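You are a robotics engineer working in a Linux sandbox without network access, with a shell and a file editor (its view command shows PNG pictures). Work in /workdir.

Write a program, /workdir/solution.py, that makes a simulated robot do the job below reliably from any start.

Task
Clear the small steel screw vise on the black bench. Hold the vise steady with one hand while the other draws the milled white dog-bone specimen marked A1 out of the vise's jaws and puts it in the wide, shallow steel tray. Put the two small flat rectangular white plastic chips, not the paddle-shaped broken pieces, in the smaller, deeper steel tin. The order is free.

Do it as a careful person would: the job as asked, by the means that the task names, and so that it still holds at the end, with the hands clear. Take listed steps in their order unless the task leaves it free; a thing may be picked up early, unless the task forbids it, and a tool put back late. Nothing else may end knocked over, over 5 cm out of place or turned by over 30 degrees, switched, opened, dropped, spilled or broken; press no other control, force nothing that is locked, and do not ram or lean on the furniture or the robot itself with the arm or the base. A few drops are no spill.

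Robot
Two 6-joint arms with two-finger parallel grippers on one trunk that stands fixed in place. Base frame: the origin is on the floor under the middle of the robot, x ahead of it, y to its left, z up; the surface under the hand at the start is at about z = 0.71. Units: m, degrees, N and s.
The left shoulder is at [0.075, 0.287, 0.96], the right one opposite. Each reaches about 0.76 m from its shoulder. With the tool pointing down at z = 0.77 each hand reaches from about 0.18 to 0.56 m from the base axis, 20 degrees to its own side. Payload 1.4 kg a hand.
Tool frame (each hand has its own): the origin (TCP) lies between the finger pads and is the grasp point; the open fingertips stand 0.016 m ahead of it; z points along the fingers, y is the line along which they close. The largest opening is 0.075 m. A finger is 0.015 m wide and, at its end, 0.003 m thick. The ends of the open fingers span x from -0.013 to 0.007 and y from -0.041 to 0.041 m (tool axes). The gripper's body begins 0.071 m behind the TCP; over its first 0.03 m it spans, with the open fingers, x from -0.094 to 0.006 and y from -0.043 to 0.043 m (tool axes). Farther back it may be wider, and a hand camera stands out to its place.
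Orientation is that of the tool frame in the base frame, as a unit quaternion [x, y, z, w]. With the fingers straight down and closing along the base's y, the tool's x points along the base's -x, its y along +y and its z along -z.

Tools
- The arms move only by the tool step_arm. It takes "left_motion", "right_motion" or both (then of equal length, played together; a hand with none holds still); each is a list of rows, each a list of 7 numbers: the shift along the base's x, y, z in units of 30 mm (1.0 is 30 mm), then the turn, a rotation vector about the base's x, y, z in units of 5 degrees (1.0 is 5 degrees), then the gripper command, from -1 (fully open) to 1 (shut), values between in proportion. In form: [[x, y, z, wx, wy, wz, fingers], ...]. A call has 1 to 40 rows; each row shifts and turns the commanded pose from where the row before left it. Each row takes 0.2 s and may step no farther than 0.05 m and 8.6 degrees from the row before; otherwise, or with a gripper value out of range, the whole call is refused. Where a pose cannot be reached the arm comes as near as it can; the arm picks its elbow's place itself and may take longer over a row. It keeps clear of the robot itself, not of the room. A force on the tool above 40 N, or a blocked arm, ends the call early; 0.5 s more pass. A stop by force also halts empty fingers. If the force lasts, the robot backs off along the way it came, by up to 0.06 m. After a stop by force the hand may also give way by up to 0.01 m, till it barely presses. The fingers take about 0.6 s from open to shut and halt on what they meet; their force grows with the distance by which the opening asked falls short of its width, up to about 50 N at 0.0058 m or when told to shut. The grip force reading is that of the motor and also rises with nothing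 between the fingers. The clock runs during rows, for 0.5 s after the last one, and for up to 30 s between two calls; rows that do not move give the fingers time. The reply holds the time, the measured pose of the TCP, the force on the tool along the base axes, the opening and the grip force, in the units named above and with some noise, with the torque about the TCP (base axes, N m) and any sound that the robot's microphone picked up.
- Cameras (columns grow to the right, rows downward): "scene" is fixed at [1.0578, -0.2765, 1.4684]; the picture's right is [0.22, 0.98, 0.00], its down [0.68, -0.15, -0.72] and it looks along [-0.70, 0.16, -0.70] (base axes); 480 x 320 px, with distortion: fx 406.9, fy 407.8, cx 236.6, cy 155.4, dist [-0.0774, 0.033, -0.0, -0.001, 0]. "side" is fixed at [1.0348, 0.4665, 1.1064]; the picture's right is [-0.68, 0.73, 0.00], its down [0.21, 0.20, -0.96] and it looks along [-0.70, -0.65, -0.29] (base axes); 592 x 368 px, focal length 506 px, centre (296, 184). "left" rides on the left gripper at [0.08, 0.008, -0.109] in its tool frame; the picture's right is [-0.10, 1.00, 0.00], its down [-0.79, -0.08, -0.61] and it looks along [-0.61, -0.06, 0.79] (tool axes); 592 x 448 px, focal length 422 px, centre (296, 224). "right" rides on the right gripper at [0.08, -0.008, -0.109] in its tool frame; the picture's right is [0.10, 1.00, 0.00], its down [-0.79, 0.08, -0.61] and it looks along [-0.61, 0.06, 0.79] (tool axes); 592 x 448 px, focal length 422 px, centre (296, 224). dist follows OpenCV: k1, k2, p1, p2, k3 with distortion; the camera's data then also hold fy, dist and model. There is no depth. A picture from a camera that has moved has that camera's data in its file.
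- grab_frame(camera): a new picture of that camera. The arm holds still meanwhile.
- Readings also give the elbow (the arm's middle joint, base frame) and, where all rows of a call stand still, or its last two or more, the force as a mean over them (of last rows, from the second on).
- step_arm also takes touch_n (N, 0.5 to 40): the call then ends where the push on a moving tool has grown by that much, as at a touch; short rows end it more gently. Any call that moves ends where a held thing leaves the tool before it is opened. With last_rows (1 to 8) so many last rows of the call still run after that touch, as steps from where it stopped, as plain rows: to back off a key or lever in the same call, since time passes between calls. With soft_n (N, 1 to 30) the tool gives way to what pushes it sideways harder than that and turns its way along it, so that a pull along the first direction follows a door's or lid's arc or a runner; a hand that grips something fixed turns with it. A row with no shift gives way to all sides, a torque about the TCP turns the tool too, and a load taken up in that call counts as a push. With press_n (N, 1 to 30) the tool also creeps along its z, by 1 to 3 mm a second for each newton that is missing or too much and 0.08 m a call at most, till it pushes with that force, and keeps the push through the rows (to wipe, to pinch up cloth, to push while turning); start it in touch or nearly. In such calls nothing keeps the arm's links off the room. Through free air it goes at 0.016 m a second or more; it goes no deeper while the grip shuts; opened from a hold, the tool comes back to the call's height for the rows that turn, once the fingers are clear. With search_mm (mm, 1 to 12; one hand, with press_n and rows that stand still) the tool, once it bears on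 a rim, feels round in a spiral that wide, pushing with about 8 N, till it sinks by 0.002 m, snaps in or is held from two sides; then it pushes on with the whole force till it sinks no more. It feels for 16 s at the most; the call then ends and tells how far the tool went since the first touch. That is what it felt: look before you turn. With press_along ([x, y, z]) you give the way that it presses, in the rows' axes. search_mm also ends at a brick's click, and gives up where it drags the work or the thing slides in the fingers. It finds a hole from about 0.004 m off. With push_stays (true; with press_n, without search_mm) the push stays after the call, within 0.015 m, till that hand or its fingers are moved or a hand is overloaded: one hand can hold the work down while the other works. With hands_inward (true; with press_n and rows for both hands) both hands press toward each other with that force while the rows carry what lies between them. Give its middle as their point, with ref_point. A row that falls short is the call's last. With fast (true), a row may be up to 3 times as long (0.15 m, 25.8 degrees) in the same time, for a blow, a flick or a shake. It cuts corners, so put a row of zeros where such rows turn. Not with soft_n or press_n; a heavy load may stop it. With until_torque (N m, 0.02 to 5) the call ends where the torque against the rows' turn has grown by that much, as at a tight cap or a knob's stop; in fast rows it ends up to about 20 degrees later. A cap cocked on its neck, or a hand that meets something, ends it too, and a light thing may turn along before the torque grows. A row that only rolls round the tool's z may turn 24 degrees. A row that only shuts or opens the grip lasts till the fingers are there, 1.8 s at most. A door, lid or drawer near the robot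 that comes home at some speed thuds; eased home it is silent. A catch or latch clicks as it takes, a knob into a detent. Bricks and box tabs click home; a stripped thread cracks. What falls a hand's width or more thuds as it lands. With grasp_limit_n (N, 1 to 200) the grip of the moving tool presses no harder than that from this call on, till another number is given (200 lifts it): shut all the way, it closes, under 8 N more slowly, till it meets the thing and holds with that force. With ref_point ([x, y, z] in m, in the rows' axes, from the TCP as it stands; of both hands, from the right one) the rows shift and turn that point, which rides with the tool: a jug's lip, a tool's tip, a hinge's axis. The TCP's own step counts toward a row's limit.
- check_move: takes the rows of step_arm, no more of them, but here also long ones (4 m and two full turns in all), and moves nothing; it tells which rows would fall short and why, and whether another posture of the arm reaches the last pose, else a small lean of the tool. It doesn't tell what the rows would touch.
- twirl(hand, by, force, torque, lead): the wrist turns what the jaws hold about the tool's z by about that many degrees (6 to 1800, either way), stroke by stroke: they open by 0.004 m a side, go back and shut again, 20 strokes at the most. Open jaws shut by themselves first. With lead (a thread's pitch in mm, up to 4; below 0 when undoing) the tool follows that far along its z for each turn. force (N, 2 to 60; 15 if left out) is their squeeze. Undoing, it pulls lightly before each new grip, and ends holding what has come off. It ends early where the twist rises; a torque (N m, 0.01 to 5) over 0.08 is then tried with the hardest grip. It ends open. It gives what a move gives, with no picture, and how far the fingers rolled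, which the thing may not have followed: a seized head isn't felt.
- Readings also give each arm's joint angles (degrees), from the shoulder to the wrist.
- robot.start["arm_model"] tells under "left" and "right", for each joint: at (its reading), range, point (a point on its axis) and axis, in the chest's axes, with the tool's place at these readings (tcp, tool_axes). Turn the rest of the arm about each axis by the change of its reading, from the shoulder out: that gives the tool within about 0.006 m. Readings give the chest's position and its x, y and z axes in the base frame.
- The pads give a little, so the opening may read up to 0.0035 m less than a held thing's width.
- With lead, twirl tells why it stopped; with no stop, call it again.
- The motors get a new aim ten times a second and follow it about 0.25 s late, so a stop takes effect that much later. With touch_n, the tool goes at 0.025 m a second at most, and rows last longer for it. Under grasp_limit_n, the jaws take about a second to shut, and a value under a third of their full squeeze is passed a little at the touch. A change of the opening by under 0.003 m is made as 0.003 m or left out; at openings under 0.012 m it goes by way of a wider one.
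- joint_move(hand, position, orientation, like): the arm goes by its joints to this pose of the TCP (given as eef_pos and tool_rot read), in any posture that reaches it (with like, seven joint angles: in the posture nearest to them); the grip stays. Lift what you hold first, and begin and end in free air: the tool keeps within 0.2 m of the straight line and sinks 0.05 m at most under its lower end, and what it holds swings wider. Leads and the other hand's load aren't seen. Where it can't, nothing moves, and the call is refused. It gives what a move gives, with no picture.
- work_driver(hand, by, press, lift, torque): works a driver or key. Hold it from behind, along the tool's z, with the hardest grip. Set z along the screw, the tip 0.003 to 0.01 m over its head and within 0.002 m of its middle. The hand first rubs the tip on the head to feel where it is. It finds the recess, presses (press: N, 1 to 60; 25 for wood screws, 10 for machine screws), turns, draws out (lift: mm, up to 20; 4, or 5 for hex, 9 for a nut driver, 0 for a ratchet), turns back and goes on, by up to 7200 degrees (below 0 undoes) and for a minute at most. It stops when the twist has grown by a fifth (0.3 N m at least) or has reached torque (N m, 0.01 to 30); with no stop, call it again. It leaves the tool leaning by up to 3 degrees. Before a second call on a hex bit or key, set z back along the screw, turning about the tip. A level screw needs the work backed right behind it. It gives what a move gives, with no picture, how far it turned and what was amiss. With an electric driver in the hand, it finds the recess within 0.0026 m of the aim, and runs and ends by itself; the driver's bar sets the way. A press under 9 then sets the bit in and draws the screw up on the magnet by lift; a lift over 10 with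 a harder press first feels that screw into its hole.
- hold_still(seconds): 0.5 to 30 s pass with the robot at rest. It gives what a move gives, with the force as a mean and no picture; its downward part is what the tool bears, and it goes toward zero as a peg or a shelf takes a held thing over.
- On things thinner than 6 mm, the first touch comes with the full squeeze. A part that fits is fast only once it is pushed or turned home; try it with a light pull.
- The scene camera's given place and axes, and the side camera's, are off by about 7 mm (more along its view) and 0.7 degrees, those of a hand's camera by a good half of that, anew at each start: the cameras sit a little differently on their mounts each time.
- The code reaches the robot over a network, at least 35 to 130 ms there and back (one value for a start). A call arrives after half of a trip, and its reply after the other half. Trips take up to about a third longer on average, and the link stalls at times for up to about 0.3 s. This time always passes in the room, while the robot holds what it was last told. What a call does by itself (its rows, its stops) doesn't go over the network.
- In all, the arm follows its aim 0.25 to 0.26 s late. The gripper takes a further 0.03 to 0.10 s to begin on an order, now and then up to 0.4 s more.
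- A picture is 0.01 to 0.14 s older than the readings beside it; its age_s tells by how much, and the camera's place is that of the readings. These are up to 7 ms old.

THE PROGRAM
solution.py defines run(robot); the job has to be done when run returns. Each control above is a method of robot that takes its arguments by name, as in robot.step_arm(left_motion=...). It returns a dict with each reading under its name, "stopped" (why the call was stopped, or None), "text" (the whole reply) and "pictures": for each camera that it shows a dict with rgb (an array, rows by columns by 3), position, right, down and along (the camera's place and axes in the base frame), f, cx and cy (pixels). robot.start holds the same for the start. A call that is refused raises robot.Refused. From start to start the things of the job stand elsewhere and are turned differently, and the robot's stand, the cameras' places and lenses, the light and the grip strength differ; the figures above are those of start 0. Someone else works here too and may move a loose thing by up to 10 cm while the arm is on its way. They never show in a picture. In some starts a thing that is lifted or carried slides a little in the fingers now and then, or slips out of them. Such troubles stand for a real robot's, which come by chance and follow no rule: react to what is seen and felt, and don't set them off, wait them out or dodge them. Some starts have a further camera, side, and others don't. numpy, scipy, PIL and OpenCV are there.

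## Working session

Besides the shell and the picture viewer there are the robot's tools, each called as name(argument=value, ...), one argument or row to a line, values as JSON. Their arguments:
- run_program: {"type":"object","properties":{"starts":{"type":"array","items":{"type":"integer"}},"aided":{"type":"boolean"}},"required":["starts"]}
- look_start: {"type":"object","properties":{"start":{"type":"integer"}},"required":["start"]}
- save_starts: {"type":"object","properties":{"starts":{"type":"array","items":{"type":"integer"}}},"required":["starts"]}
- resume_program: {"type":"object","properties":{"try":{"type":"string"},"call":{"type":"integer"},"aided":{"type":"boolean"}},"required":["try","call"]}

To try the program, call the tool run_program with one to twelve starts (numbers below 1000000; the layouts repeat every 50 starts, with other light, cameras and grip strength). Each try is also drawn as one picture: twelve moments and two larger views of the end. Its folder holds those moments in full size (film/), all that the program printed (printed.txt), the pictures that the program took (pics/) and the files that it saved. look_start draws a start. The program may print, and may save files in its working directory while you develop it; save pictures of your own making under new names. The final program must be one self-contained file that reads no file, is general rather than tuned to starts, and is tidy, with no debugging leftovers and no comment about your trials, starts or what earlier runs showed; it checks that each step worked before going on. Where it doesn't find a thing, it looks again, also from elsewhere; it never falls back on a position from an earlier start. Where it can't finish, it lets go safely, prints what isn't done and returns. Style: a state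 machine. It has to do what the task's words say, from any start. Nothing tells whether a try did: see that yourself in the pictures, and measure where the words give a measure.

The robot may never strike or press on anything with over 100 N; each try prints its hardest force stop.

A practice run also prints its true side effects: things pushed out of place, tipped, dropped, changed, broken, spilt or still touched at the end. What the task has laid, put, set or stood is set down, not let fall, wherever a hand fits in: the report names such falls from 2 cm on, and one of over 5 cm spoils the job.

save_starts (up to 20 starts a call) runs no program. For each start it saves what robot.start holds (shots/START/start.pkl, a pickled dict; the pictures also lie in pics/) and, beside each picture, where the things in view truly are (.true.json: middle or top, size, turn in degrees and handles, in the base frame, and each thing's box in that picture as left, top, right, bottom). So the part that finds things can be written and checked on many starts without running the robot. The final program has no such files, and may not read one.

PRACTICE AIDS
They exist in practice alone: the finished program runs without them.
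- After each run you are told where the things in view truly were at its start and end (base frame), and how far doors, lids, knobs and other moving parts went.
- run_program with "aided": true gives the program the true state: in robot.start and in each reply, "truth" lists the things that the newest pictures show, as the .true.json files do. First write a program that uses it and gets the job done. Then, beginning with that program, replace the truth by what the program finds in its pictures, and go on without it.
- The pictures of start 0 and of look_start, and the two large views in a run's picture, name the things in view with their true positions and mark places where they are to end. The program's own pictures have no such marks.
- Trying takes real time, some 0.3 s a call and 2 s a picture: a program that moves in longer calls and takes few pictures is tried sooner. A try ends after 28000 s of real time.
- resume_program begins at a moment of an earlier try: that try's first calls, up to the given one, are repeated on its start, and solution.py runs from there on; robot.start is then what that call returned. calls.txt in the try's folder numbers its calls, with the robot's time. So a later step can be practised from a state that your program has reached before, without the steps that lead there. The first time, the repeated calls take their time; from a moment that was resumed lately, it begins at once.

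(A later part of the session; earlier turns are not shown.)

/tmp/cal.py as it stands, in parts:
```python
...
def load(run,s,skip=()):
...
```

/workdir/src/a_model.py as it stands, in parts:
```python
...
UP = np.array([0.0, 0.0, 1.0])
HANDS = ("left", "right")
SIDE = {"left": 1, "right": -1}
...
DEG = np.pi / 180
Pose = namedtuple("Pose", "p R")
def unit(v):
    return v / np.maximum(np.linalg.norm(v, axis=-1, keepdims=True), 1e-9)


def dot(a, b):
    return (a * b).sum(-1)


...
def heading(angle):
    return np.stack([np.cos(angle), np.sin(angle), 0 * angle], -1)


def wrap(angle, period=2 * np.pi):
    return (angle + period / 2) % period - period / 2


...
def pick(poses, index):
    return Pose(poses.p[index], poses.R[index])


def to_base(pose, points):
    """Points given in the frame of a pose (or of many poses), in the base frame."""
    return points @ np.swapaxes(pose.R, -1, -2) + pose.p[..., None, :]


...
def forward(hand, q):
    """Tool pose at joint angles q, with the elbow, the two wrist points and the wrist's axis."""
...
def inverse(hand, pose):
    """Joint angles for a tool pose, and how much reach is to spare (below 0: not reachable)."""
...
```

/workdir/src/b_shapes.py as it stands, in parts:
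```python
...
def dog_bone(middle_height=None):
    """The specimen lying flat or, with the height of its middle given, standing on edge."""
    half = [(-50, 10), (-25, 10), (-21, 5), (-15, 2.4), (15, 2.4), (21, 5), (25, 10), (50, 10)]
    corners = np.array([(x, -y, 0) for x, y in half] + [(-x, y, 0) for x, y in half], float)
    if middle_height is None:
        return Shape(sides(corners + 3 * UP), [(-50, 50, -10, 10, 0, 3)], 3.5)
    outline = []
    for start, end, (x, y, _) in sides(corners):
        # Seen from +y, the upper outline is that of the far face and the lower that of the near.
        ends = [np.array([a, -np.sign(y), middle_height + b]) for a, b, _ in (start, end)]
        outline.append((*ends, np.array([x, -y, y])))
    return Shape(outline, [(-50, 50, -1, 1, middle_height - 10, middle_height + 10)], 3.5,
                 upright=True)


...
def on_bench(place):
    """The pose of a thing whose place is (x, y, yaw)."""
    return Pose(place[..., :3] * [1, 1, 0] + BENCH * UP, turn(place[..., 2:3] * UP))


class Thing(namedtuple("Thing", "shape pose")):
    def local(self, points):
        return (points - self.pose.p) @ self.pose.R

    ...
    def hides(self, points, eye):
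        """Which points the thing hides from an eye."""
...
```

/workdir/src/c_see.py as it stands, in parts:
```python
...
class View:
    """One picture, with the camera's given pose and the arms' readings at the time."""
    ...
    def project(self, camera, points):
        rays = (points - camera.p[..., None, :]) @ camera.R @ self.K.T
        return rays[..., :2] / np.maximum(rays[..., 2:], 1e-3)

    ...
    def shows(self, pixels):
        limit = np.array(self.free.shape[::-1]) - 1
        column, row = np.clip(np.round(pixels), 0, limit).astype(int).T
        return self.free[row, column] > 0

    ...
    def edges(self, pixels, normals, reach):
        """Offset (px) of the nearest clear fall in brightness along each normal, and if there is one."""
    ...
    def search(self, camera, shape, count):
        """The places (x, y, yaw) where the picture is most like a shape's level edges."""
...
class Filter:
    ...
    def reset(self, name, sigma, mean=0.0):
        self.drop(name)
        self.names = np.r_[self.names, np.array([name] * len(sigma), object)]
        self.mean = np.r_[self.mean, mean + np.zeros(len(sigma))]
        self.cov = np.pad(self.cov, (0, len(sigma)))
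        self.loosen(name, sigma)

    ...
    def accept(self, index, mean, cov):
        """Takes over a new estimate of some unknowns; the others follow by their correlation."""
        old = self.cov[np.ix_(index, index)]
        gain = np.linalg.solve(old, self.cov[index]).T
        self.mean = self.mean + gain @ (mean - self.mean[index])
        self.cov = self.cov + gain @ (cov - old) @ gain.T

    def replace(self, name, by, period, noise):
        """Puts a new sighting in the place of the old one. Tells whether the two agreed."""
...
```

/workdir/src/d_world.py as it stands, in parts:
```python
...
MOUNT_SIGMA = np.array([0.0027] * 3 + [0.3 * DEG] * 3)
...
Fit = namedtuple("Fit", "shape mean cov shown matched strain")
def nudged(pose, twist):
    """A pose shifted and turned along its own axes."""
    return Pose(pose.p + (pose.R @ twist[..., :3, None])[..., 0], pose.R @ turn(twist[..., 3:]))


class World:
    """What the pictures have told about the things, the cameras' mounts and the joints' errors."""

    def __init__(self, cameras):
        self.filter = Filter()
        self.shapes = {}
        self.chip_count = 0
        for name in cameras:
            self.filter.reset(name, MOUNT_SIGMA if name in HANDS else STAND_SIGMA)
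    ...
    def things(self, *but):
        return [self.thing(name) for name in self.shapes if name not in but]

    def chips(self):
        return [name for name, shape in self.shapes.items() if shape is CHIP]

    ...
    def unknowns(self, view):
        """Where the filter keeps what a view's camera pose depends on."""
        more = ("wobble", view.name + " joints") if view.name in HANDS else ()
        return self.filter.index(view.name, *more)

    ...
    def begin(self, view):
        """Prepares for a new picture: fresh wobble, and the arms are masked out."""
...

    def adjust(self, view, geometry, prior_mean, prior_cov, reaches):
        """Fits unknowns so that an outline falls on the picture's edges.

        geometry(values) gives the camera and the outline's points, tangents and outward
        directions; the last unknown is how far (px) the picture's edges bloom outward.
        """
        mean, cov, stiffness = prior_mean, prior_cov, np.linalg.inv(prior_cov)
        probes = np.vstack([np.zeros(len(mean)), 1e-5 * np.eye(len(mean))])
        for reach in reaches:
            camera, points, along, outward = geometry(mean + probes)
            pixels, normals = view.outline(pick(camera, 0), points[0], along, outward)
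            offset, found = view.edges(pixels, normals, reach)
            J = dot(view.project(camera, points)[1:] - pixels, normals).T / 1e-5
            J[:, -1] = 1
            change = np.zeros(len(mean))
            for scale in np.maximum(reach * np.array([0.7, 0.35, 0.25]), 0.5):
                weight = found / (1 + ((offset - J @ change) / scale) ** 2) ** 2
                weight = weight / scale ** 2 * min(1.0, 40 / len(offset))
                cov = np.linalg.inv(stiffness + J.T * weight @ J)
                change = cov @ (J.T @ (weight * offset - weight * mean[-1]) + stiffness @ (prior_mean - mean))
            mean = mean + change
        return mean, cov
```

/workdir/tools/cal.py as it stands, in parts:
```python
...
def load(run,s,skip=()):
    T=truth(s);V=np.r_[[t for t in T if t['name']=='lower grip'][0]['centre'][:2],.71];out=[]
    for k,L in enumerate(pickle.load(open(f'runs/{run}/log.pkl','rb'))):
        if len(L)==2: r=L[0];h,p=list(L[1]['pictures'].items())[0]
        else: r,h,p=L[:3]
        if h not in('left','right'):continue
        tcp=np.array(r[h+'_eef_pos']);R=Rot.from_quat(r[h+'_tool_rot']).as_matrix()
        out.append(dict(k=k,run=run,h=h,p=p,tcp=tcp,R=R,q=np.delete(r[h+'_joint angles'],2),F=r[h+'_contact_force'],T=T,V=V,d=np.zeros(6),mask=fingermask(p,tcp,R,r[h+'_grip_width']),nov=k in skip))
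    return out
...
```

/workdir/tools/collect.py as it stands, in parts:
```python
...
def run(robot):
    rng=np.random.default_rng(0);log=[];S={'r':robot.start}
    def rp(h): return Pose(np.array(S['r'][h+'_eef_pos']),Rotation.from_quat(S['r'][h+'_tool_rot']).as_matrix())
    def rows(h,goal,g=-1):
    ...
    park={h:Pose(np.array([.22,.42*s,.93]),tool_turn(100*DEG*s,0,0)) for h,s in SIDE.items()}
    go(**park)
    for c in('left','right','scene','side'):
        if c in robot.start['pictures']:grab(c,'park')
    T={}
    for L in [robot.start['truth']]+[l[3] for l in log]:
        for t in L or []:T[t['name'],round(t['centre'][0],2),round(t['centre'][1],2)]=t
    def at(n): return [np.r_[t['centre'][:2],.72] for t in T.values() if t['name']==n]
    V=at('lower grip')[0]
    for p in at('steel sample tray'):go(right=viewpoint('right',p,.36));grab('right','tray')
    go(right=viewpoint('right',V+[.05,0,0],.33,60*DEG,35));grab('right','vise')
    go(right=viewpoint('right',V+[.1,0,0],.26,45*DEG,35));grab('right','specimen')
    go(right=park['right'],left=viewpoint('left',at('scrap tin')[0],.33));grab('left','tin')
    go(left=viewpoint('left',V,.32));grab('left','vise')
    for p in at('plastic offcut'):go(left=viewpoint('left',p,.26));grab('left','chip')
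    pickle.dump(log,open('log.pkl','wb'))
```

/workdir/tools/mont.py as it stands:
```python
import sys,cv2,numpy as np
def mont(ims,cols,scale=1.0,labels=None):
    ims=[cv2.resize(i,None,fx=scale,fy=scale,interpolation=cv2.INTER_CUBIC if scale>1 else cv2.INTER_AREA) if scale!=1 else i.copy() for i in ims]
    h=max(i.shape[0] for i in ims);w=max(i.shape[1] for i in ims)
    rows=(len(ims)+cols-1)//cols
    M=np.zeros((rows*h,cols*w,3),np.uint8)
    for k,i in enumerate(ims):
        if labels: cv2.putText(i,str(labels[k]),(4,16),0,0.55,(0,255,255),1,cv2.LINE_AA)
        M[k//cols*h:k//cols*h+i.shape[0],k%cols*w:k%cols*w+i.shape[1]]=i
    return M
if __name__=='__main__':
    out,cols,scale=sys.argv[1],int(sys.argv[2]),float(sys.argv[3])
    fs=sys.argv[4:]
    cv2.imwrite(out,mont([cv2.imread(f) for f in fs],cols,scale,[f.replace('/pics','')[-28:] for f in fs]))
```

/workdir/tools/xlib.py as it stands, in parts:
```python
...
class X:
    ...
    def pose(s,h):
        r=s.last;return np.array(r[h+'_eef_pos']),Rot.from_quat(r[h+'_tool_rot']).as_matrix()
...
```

```bash
cd /workdir && python3 - <<'EOF'
s=open('src/d_world.py').read()
s=s[:s.index('    def adjust(')]
s=s.replace('''class World:''','''def seen_from(frame, pose):
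    """A pose given in the frame of another."""
    back = np.swapaxes(frame.R, -1, -2)
    return Pose((back @ (pose.p - frame.p)[..., None])[..., 0], back @ pose.R)


def adjust(view, camera, outline, prior, prior_cov, reaches):
    """Fits unknowns so that outline samples fall on the picture's edges.

    camera(values) is the camera's pose in the outline's frame. The last unknown is how far (px)
    bright edges bloom outward. Returns the estimate, its covariance and which samples matched.
    """
    mean, stiffness = prior, np.linalg.inv(prior_cov)
    probes = np.vstack([np.zeros(len(mean)), 1e-5 * np.eye(len(mean))])
    for reach in reaches:
        cameras = camera(mean + probes)
        pixels, normals = view.outline(pick(cameras, 0), *outline)
        offset, found = view.edges(pixels, normals, reach)
        J = dot(view.project(cameras, outline[0])[1:] - pixels, normals).T / 1e-5
        J[:, -1] = 1
        offset, change = offset - mean[-1], np.zeros(len(mean))
        for scale in np.maximum(reach * np.array([1.0, 0.5, 0.35]), 0.7):
            weight = found / (1 + ((offset - J @ change) / scale) ** 2) ** 2
            weight = weight / (0.7 * scale) ** 2 * min(1.0, 40 / len(offset))
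            cov = np.linalg.inv(stiffness + J.T * weight @ J)
            change = cov @ (J.T @ (weight * offset) + stiffness @ (prior - mean))
        mean = mean + change
    return mean, cov, found & (np.abs(offset - J @ change) < 0.45 * reach)


class World:''')
s+='''    def prior(self, index, sigma, mean):
        """The estimate of some unknowns, followed by further, independent ones."""
        cov = np.diag(np.r_[np.zeros(len(index)), np.square(sigma)])
        cov[:len(index), :len(index)] = self.filter.cov[np.ix_(index, index)]
        return np.r_[self.filter.mean[index], mean], cov

    def visible(self, view, thing, name):
        """A thing's outline as it faces the camera, and which of its samples nothing hides."""
        shape, camera = thing.shape, self.camera(view)
        facing = [1, -1 if shape.upright and thing.local(camera.p)[1] < 0 else 1, 1]
        outline = [part * facing for part in (shape.points, shape.along, shape.outward)]
        points = to_base(thing.pose, outline[0])
        shown = view.shows(view.project(camera, points))
        for other in [thing] * (shape is VISE) + self.things(name, "specimen", *self.chips()):
            shown &= ~other.hides(points, camera.p)
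        return outline, shown

    def fit(self, view, name, shape, place):
        """Fits a shape's outline near a place, together with the camera's pose."""
        thing, index = Thing(shape, on_bench(place)), self.unknowns(view)
        outline, shown = self.visible(view, thing, name)
        if shown.mean() < 0.3:
            return None
        prior, prior_cov = self.prior(index, [0.03, 0.03, 0.3, 0.4], np.r_[place, 0.3])
        scale = view.f / np.linalg.norm(thing.pose.p - self.camera(view).p) / 1000
        reaches = np.maximum(scale * np.array([5, 3.5, 2.5, 1.5, 1.2]) * max(1, shape.radius / 0.06), 2)
        reaches = np.r_[reaches, max(2, 1.2 * scale)]

        def camera(values):
            return seen_from(on_bench(values[..., -4:-1]), self.camera(view, values))

        mean, cov, hits = adjust(view, camera, [part[shown] for part in outline], prior, prior_cov, reaches)
        matched = np.zeros(len(shown), bool)
        matched[shown] = hits
        strain = (mean - prior) @ np.linalg.solve(prior_cov, mean - prior)
        return Fit(shape, mean, cov, shown, matched, strain)

    def keep(self, view, name, fit):
        """Takes a fit into the estimate. Tells whether the thing stood where it was expected."""
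        self.filter.reset("sighting", [0.03, 0.03, 0.3], fit.mean[-4:-1])
        index = np.r_[self.unknowns(view), self.filter.index("sighting")]
        self.filter.accept(index, fit.mean[:-1], fit.cov[:-1, :-1])
        self.shapes[name] = fit.shape
        return self.filter.replace(name, "sighting", fit.shape.period, [0.001, 0.001, 0.0006 / fit.shape.radius])
'''
open('src/d_world.py','w').write(s)
EOF
cat > tools/dev.py <<'EOF'
import sys,pickle,glob,time;sys.path.insert(0,'/workdir/tools')
exec(''.join(open(f).read() for f in sorted(glob.glob('/workdir/src/[a-y]_*.py'))))
from mont import mont
np.set_printoptions(precision=3,suppress=True,linewidth=220)
def mkview(L):
    r,c,p=L[:3]
    J={h:inverse(h,Pose(np.array(r[h+'_eef_pos']),Rotation.from_quat(r[h+'_tool_rot']).as_matrix()))[0] for h in HANDS}
    v=View(c,p,J,{h:r[h+'_grip_width'] for h in HANDS});v.rgb=p['rgb'];return v
KIND={'lower grip':'vise','steel sample tray':'tray','scrap tin':'tin','plastic offcut':'chip','dog-bone specimen':'specimen'}
def tplaces(T):
    out=[]
    for t in T or []:
        k=KIND.get(t['name'])
        if not k:continue
        c=np.array(t['centre'][:2]);y=t['yaw']*DEG
        if k=='vise':y+=np.pi/2
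        if k=='specimen':
            o=[u for u in T if u['name']=='specimen half']
            if o:d=np.array(o[0]['centre'][:2])-c;y=np.arctan2(d[1],d[0]);c=c+d/2
            else:y=y+np.pi/2 if t['tilt']>45 else y+np.pi;c=c+.025*heading(np.array(y))[:2]
        out.append((k,np.r_[c,y]))
    return out
def canvas(v):
    im=cv2.cvtColor(np.clip(v.gray,0,255).astype(np.uint8),cv2.COLOR_GRAY2BGR);im[v.free==0,0]=110;return im
def drawfit(im,w,v,f,label=''):
    cam=w.camera(v,f.mean);th=Thing(f.shape,on_bench(f.mean[-4:-1]));o,_=w.visible(v,th,'')
    U=v.project(cam,to_base(th.pose,o[0]))
    for u,s,m in zip(U,f.shown,f.matched):
        if s:cv2.circle(im,(int(u[0]*8),int(u[1]*8)),9,(0,220,0) if m else (0,0,255),-1,cv2.LINE_AA,3)
    if label:cv2.putText(im,label,tuple(int(a) for a in U.mean(0)),0,.45,(0,255,255),1,cv2.LINE_AA)
EOF
cat > /tmp/fing.py <<'EOF'
exec(open('/workdir/tools/dev.py').read())
from scipy.optimize import least_squares
def outline(par,w):
    xa,za,xb,zb,xc,zc,xd,ya,yk,zk,ye=par
    inner=np.array([(xa,0,za),(xb,0,zb),(xc,0,zc),(xd,0,-25)]);outer=np.array([(6,ya,za-1),(6,yk,zk),(6,ye,-25)])
    S=[(a,b,np.array([1.,0,-.3])*0+np.array([.5,1,-.5])*0+np.array([0,1.,0])) for a,b in zip(inner,inner[1:])]+[(a,b,np.array([0,-1.,0])) for a,b in zip(outer,outer[1:])]
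    P=[];T=[];N=[]
    for (a,b,n),k in zip(S,(4,5,8,7,8)):
        for t in(np.arange(k)+.5)/k:P.append(a+t*(b-a));T.append(unit(b-a));N.append(n)
    P=np.array(P)/1e3+[0,w/2,0];T=np.array(T);N=np.array(N);m=np.array([1,-1,1])
    return [np.vstack([a,a*m]) for a in(P,T,N)]
par=np.array([6,16,-5.5,16,-22,2,-50,2,5,-3,15.])
V=[]
for f in sorted(glob.glob('runs/007_*/log.pkl')):
    for L in pickle.load(open(f,'rb'))[:2]:V.append(mkview(L))
for f in sorted(glob.glob('runs/006_*/log.pkl')):
    for L in pickle.load(open(f,'rb'))[:4]:V.append(mkview(L))
for v in V:v.m=np.zeros(7);v.rel=seen_from(forward(v.name,v.joints[v.name])[0],v.given)
print(np.mean([v.rel.p*[1,SIDE[v.name],1] for v in V],0)*1e3)
C=np.diag(np.r_[MOUNT_SIGMA,.3]**2)
for it in range(4):
    D=[]
    for v in V:
        o=outline(par,v.openings[v.name]);cam=lambda x:nudged(v.rel,x[...,:6])
        v.m,cov,hit=adjust(v,cam,o,np.zeros(7),C,[20,14,10,7,5,3,3]);v.hit=hit
        u,n=v.outline(cam(v.m),*o);off,fd=v.edges(u,n,4 if it<2 else 2);D.append((u+off[:,None]*n,n,fd))
    def res(x):
        r=[(x[:11]-par)*.3]
        for k,(v,(u,n,fd)) in enumerate(zip(V,D)):
            m=x[11+6*k:17+6*k]*MOUNT_SIGMA;o=outline(x[:11],v.openings[v.name])
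            r+=[(dot(v.project(nudged(v.rel,m),o[0])-u,n)*fd)/.5,m/MOUNT_SIGMA*.5]
        return np.concatenate(r)
    x=least_squares(res,np.r_[par,np.concatenate([v.m[:6]/MOUNT_SIGMA for v in V])],loss='soft_l1',max_nfev=6).x;par=x[:11]
    M=np.array([v.m[:6] for v in V])*([1e3]*3+[57.3]*3)
    print(par,np.mean([v.hit.mean() for v in V]),M.mean(0),M.std(0),flush=True)
print(np.c_[M,[v.hit.mean() for v in V]])
ims=[]
for v in V[:6]:
    im=cv2.resize(v.rgb[...,::-1],None,fx=2,fy=2)
    for u,h in zip(v.project(nudged(v.rel,v.m[:6]),outline(par,v.openings[v.name])[0]),v.hit):cv2.circle(im,(int(u[0]*2+1),int(u[1]*2+1)),2,(0,255,0) if h else(0,0,255),-1)
    ims.append(im[280:700,150:1050])
cv2.imwrite('v/a.png',mont(ims,2,.8))
EOF
time python3 /tmp/fing.py
```

```text
[  80.408    7.587 -108.816]
[  5.385  17.88   -7.279  18.27  -17.377   4.77  -44.36    1.275   5.235  -5.825  12.267] 0.47042410714285715 [ 0.539  0.477  1.931 -0.037  0.008 -0.008] [2.148 2.326 3.677 0.068 0.088 0.135]
[  5.426  19.432  -5.954  19.653 -18.25    6.112 -37.918   1.7     6.751  -9.082  13.19 ] 0.7215401785714286 [ 0.532  0.456  2.705 -0.111  0.026  0.016] [2.129 2.025 4.816 0.085 0.1   0.15 ]
[  5.144  18.414  -6.535  18.68  -19.207   4.7   -38.077   1.505   6.553 -11.286  12.121] 0.8694196428571429 [ 0.519 -0.467  3.377 -0.061  0.037 -0.005] [2.093 2.056 4.882 0.108 0.121 0.217]
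[  5.091  17.605  -6.484  17.925 -19.119   4.022 -37.617   1.462   6.6   -12.155  11.814] 0.8694196428571429 [0.513 0.901 2.86  0.063 0.045 0.003] [2.046 2.05  4.823 0.118 0.155 0.239]
[[ 0.298 -0.084 -6.563  0.226  0.104  0.062  0.828]
 [ 2.091  1.201 -1.569  0.065  0.036 -0.182  0.828]
 [ 2.318 -0.226  8.892  0.09   0.095 -0.291  0.875]
 [-0.817  0.78  12.012  0.028 -0.084 -0.205  0.891]
 [-1.115  3.878  0.319 -0.22  -0.023 -0.182  0.594]
 [-2.205 -0.057  1.672 -0.027 -0.128 -0.04   0.734]
 [ 1.68  -0.23   0.281 -0.077  0.108 -0.038  0.5  ]
 [ 3.133  3.964  4.246  0.114  0.03  -0.133  0.922]
 [ 0.964 -1.606  9.417  0.176  0.294  0.573  0.875]
 [-1.676  1.125 -5.308  0.082  0.12  -0.016  0.938]
 [ 1.662  1.81  -0.905  0.168  0.146  0.44   1.   ]
 [-1.643  3.073  2.043  0.123 -0.157 -0.346  0.969]
 [-0.035 -2.641 -3.263  0.112  0.061  0.256  0.875]
 [ 2.415  4.039  7.516  0.128  0.101 -0.139  0.938]
 [ 2.677 -0.391 -1.288  0.14   0.248  0.306  0.859]
 [ 1.278 -0.019  1.218  0.068 -0.063 -0.555  0.891]
 [ 0.355  0.699 10.373  0.093 -0.049  0.106  1.   ]
 [-2.441  3.771  1.644  0.092 -0.08   0.15   0.938]
 [ 1.522 -1.228  1.911  0.234  0.186  0.367  0.891]
 [ 0.199  3.783  0.737 -0.166 -0.02  -0.131  0.875]
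 [ 2.     2.825  2.522 -0.071  0.008 -0.15   0.844]
 [ 1.6    3.464  3.414 -0.071  0.084  0.034  0.891]
 [ 4.467 -0.614  3.611 -0.022  0.222  0.14   0.859]
 [ 4.069  0.261  4.48   0.1    0.46   0.042  0.953]
 [-3.154 -2.579 -0.373  0.254 -0.125  0.091  0.922]
 [-2.488 -2.452  1.59   0.218 -0.343 -0.001  0.891]
 [-1.477  1.023 10.765 -0.057  0.     0.046  0.859]
 [-1.304  1.674 10.68  -0.023  0.026 -0.109  0.906]]
real	0m25.498s
user	0m26.924s
sys	0m0.129s
```

View /workdir/v/a.png

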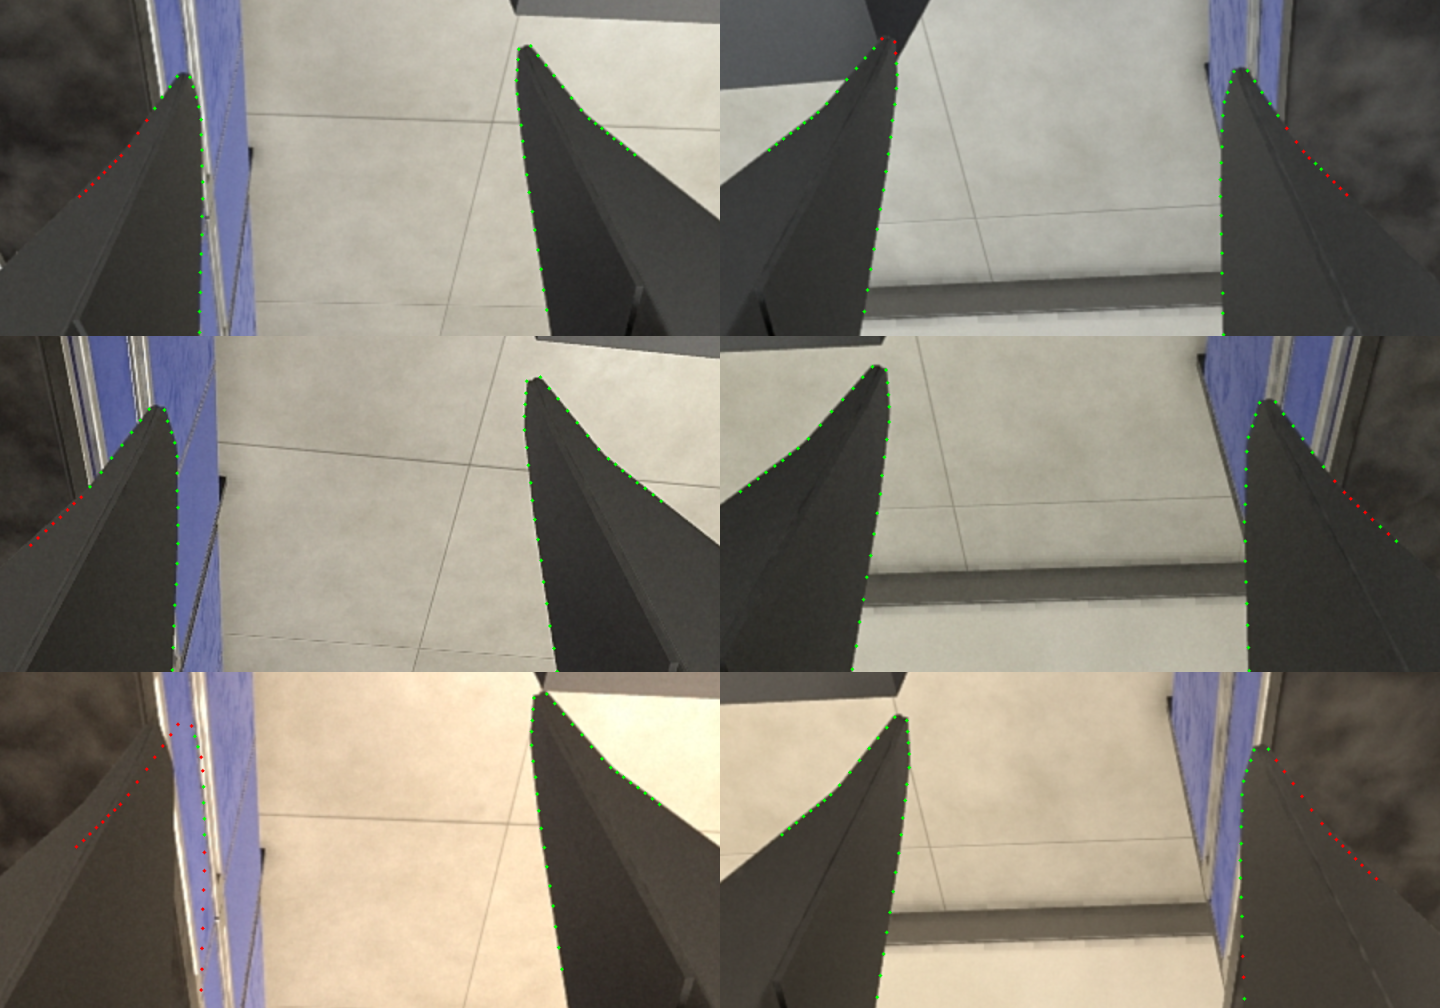

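```bash
cd /workdir && sed -i 's/^MOUNT_SIGMA.*/MOUNT_SIGMA = np.array([0.0023, 0.0023, 0.005] + [0.3 * DEG] * 3)/; s/^STAND_SIGMA.*/STAND_SIGMA = np.array([0.005, 0.005, 0.01] + [0.55 * DEG] * 3)/' src/d_world.py && cat > /tmp/det.py <<'EOF'
exec(open('/workdir/tools/dev.py').read())
cv2.setNumThreads(1)
OUT=[]
for s in map(int,sys.argv[2:]):
    Ls=pickle.load(open(f'runs/007_start{s}/log.pkl','rb'));w=World(['left','right','scene','side']);ims=[]
    for k,L in enumerate(Ls[2:]):
        v=mkview(L);w.begin(v);TP=tplaces(L[3]);im=canvas(v);t0=time.time();msg=''
        for kind,shapes in SHAPES.items():
            F=[]
            for sh in shapes[:2]:
                for rank,pl in enumerate(v.search(w.camera(v),sh,8 if kind=='chip' else 3)):
                    f=w.fit(v,kind,sh,pl)
                    if f is None:continue
                    p=f.mean[-4:-1];err=min([(np.linalg.norm(p[:2]-t[:2]),abs(wrap(p[2]-t[2],sh.period))) for kk,t in TP if kk==kind]+[(9,9)])
                    good=err[0]<(.04 if k<=2 or k==5 else .02) and err[1]<.2 and (kind!='specimen' or (sh is LYING)==(s==5))
                    sd=min([f.matched[sh.side==i].sum()/(sh.side==i).sum() for i in set(sh.side)])
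                    OUT.append((s,k,v.name,kind,good,rank,f.shown.mean(),f.matched.sum()/f.shown.sum(),f.strain,sd,err[0],f.mean[-1],sh.upright));F.append((f.matched.mean(),good,f,err))
            G=[x for x in F if x[1] and x[2].matched.sum()/x[2].shown.sum()>.5]
            if G:
                b=max(G,key=lambda x:x[0]);drawfit(im,w,v,b[2],f'{b[2].matched.sum()/b[2].shown.sum():.2f}')
                if kind!='chip':a=w.keep(v,kind,b[2]);msg+=f' {kind}{"" if a else "*"} {b[3][0]*1e3:.0f}'
            elif any(kk==kind for kk,t in TP):msg+=f' ({kind})'
        print(s,k,v.name,L[4],msg,round(time.time()-t0,1),flush=True);ims.append(im)
    cv2.imwrite(f'v/d{s}.png',mont(ims,3,1))
pickle.dump(OUT,open(sys.argv[1],'wb'))
EOF
time python3 /tmp/det.py /tmp/o1.pkl 1
```

```text
1 0 scene park  tin* 5 tray* 6 vise* 6 (specimen) 0.8
1 1 side park  tin 3 tray 4 vise 5 (specimen) 0.6
1 2 right tray  (tin) tray 12 (vise) (specimen) (chip) 0.6
1 3 right vise  (tin) (tray) vise 10 (specimen) 0.5
1 4 right specimen  (tin) (tray) (vise) (specimen) 0.4
1 5 left tin  tin 8 (tray) vise* 4 (specimen) 0.5
1 6 left vise  (tin) tray 3 vise 2 (specimen) 0.5
1 7 left chip  (tin) (tray) vise 3 (specimen) 0.4
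1 8 left chip  (tin) (tray) vise 2 (specimen) 0.5
real	0m5.245s
user	0m5.153s
sys	0m0.288s
```

View /workdir/v/d1.png

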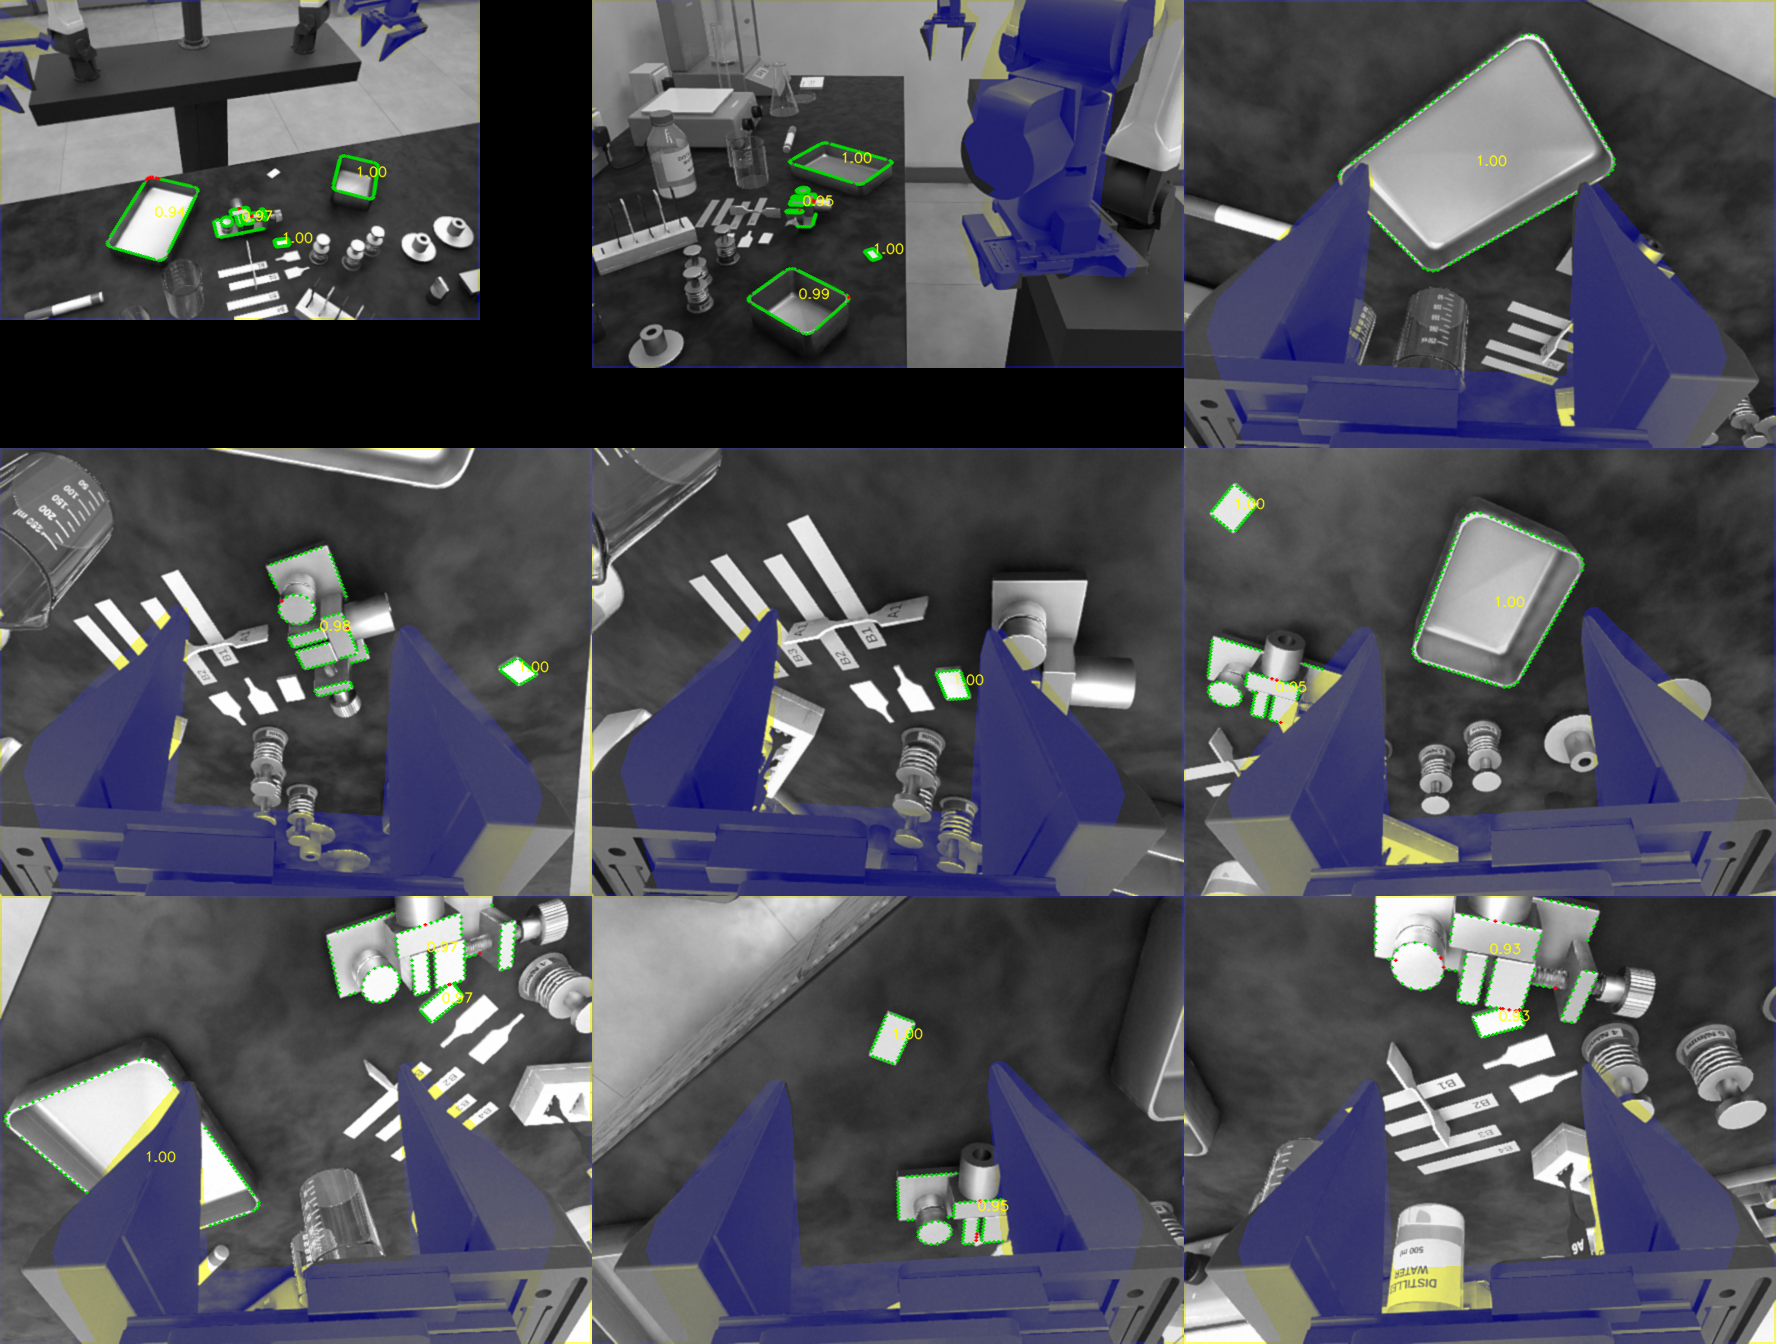

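```bash
cd /workdir && cat > /tmp/sp.py <<'EOF'
exec(open('/workdir/tools/dev.py').read())
ims=[]
for s in(1,8,20,5):
    Ls=pickle.load(open(f'runs/007_start{s}/log.pkl','rb'));w=World(['left','right','scene','side'])
    for k,L in enumerate(Ls[2:7]):
        v=mkview(L);w.begin(v);TP=dict(tplaces(L[3]))
        for kind in('tin','tray','vise'):
            for pl in v.search(w.camera(v),SHAPES[kind][0],2):
                f=w.fit(v,kind,SHAPES[kind][0],pl)
                if f and f.matched.sum()/f.shown.sum()>.85:w.keep(v,kind,f);break
        if k<3:continue
        sh=LYING if s==5 else STANDING;C=v.search(w.camera(v),sh,12);t=TP['specimen']
        d=[np.linalg.norm(c[:2]-t[:2])+.05*abs(wrap(c[2]-t[2],np.pi)) for c in C];i=np.argmin(d);print(s,k,i,C[i],t)
        f=w.fit(v,'specimen',sh,C[i])
        if not f:continue
        im=cv2.resize(canvas(v),None,fx=3,fy=3,interpolation=cv2.INTER_CUBIC)
        cam=w.camera(v,f.mean);th=Thing(sh,on_bench(f.mean[-4:-1]));U=v.project(cam,to_base(th.pose,w.visible(v,th,'')[0][0]))*3+1
        for u,m,a in zip(U,f.matched,f.shown):cv2.circle(im,(int(u[0]),int(u[1])),2,(0,200,0) if m else(0,0,255) if a else(255,0,0),-1)
        c=U.mean(0).astype(int);ims.append(im[max(c[1]-130,0):c[1]+130,max(c[0]-260,0):c[0]+260]);print('   ',f.mean[-4:],f.matched.sum()/f.shown.sum(),f.strain)
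cv2.imwrite('v/a.png',mont(ims,3,1))
EOF
python3 /tmp/sp.py
```

```text
1 3 9 [ 0.663 -0.102  0.374] [ 0.619 -0.003 -0.08 ]
    [ 0.656 -0.104  0.378  0.184] 0.527027027027027 0.16923241295492747
1 4 6 [0.62  0.002 3.067] [ 0.619 -0.003 -0.08 ]
    [0.613 0.002 3.084 0.2  ] 0.6756756756756757 0.5042479454387677
8 3 1 [0.669 0.055 3.067] [ 0.669  0.048 -0.06 ]
    [0.663 0.054 3.088 0.197] 0.7027027027027027 0.32770050188392114
8 4 0 [0.673 0.053 3.067] [ 0.669  0.048 -0.06 ]
    [0.674 0.052 3.087 0.076] 0.5633802816901409 0.34384201543750426
20 3 11 [ 0.63  -0.047  0.   ] [ 0.669 -0.053 -0.08 ]
    [ 0.629 -0.048 -0.018 -0.079] 0.3793103448275862 0.9089866292583074
20 4 4 [ 0.665 -0.056  3.067] [ 0.669 -0.053 -0.08 ]
    [ 0.663 -0.056  3.088  0.284] 0.6956521739130435 0.2384380996693347
5 3 9 [0.716 0.012 3.067] [ 0.72   0.008 -0.04 ]
    [0.722 0.01  3.087 0.482] 0.7575757575757576 0.2829303454502124
5 4 2 [0.728 0.015 0.   ] [ 0.72   0.008 -0.04 ]
    [ 0.739  0.016 -0.06   0.393] 0.7636363636363637 0.7958624140239589
```

View /workdir/v/a.png

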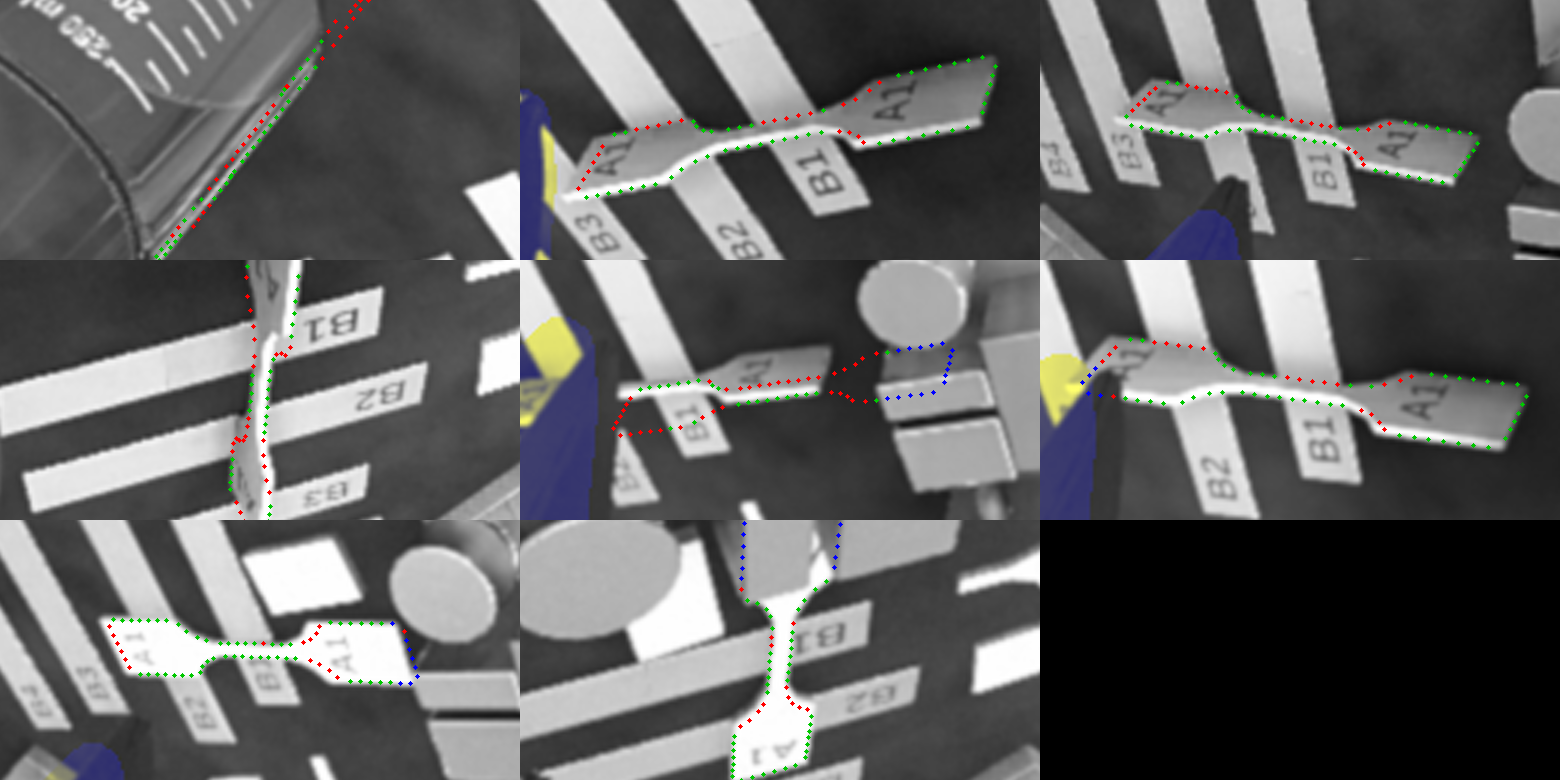

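```bash
cd /workdir && cat > /tmp/sp2.py <<'EOF'
exec(open('/workdir/tools/dev.py').read())
ims=[]
for s,kk in((5,3),(5,6),(8,3),(25,4),(20,4),(1,4)):
    Ls=pickle.load(open(f'runs/007_start{s}/log.pkl','rb'));w=World(['left','right','scene','side'])
    for k,L in enumerate(Ls[2:3+kk]):
        v=mkview(L);w.begin(v);TP=dict(tplaces(L[3]))
        for kind in('tin','tray','vise'):
            for pl in v.search(w.camera(v),SHAPES[kind][0],2):
                f=w.fit(v,kind,SHAPES[kind][0],pl)
                if f and f.matched.sum()/f.shown.sum()>.85:w.keep(v,kind,f);break
    V=w.thing('vise').pose;cam=w.camera(v);t=TP['specimen'];tv=TP['vise']
    a,b=np.meshgrid(np.arange(-60,60,1/7)/1e3,np.arange(15,-15,-1/7)/1e3);c=np.r_[t[:2]-tv[:2],0];e=heading(np.array(-.065 if s!=5 else -.04))
    P=c+a[...,None]*e+(b[...,None]*np.cross(UP,e)+.004*UP if s==5 else (b[...,None]+.0105)*UP-.001*np.cross(UP,e))
    U=v.project(cam,to_base(V,P.reshape(-1,3))).reshape(*a.shape,2).astype(np.float32)
    im=cv2.remap(v.rgb[...,::-1].copy(),U,None,cv2.INTER_CUBIC)
    for x in range(-60,61,10):cv2.line(im,((x+60)*7,0),((x+60)*7,210),(0,0,255) if x%50==0 else(0,160,0))
    for y in(-10,0,10):cv2.line(im,(0,(15-y)*7),(840,(15-y)*7),(0,160,0))
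    ims.append(im)
cv2.imwrite('v/a.png',mont(ims,2,1))
EOF
python3 /tmp/sp2.py
```

```text
(no output)
```

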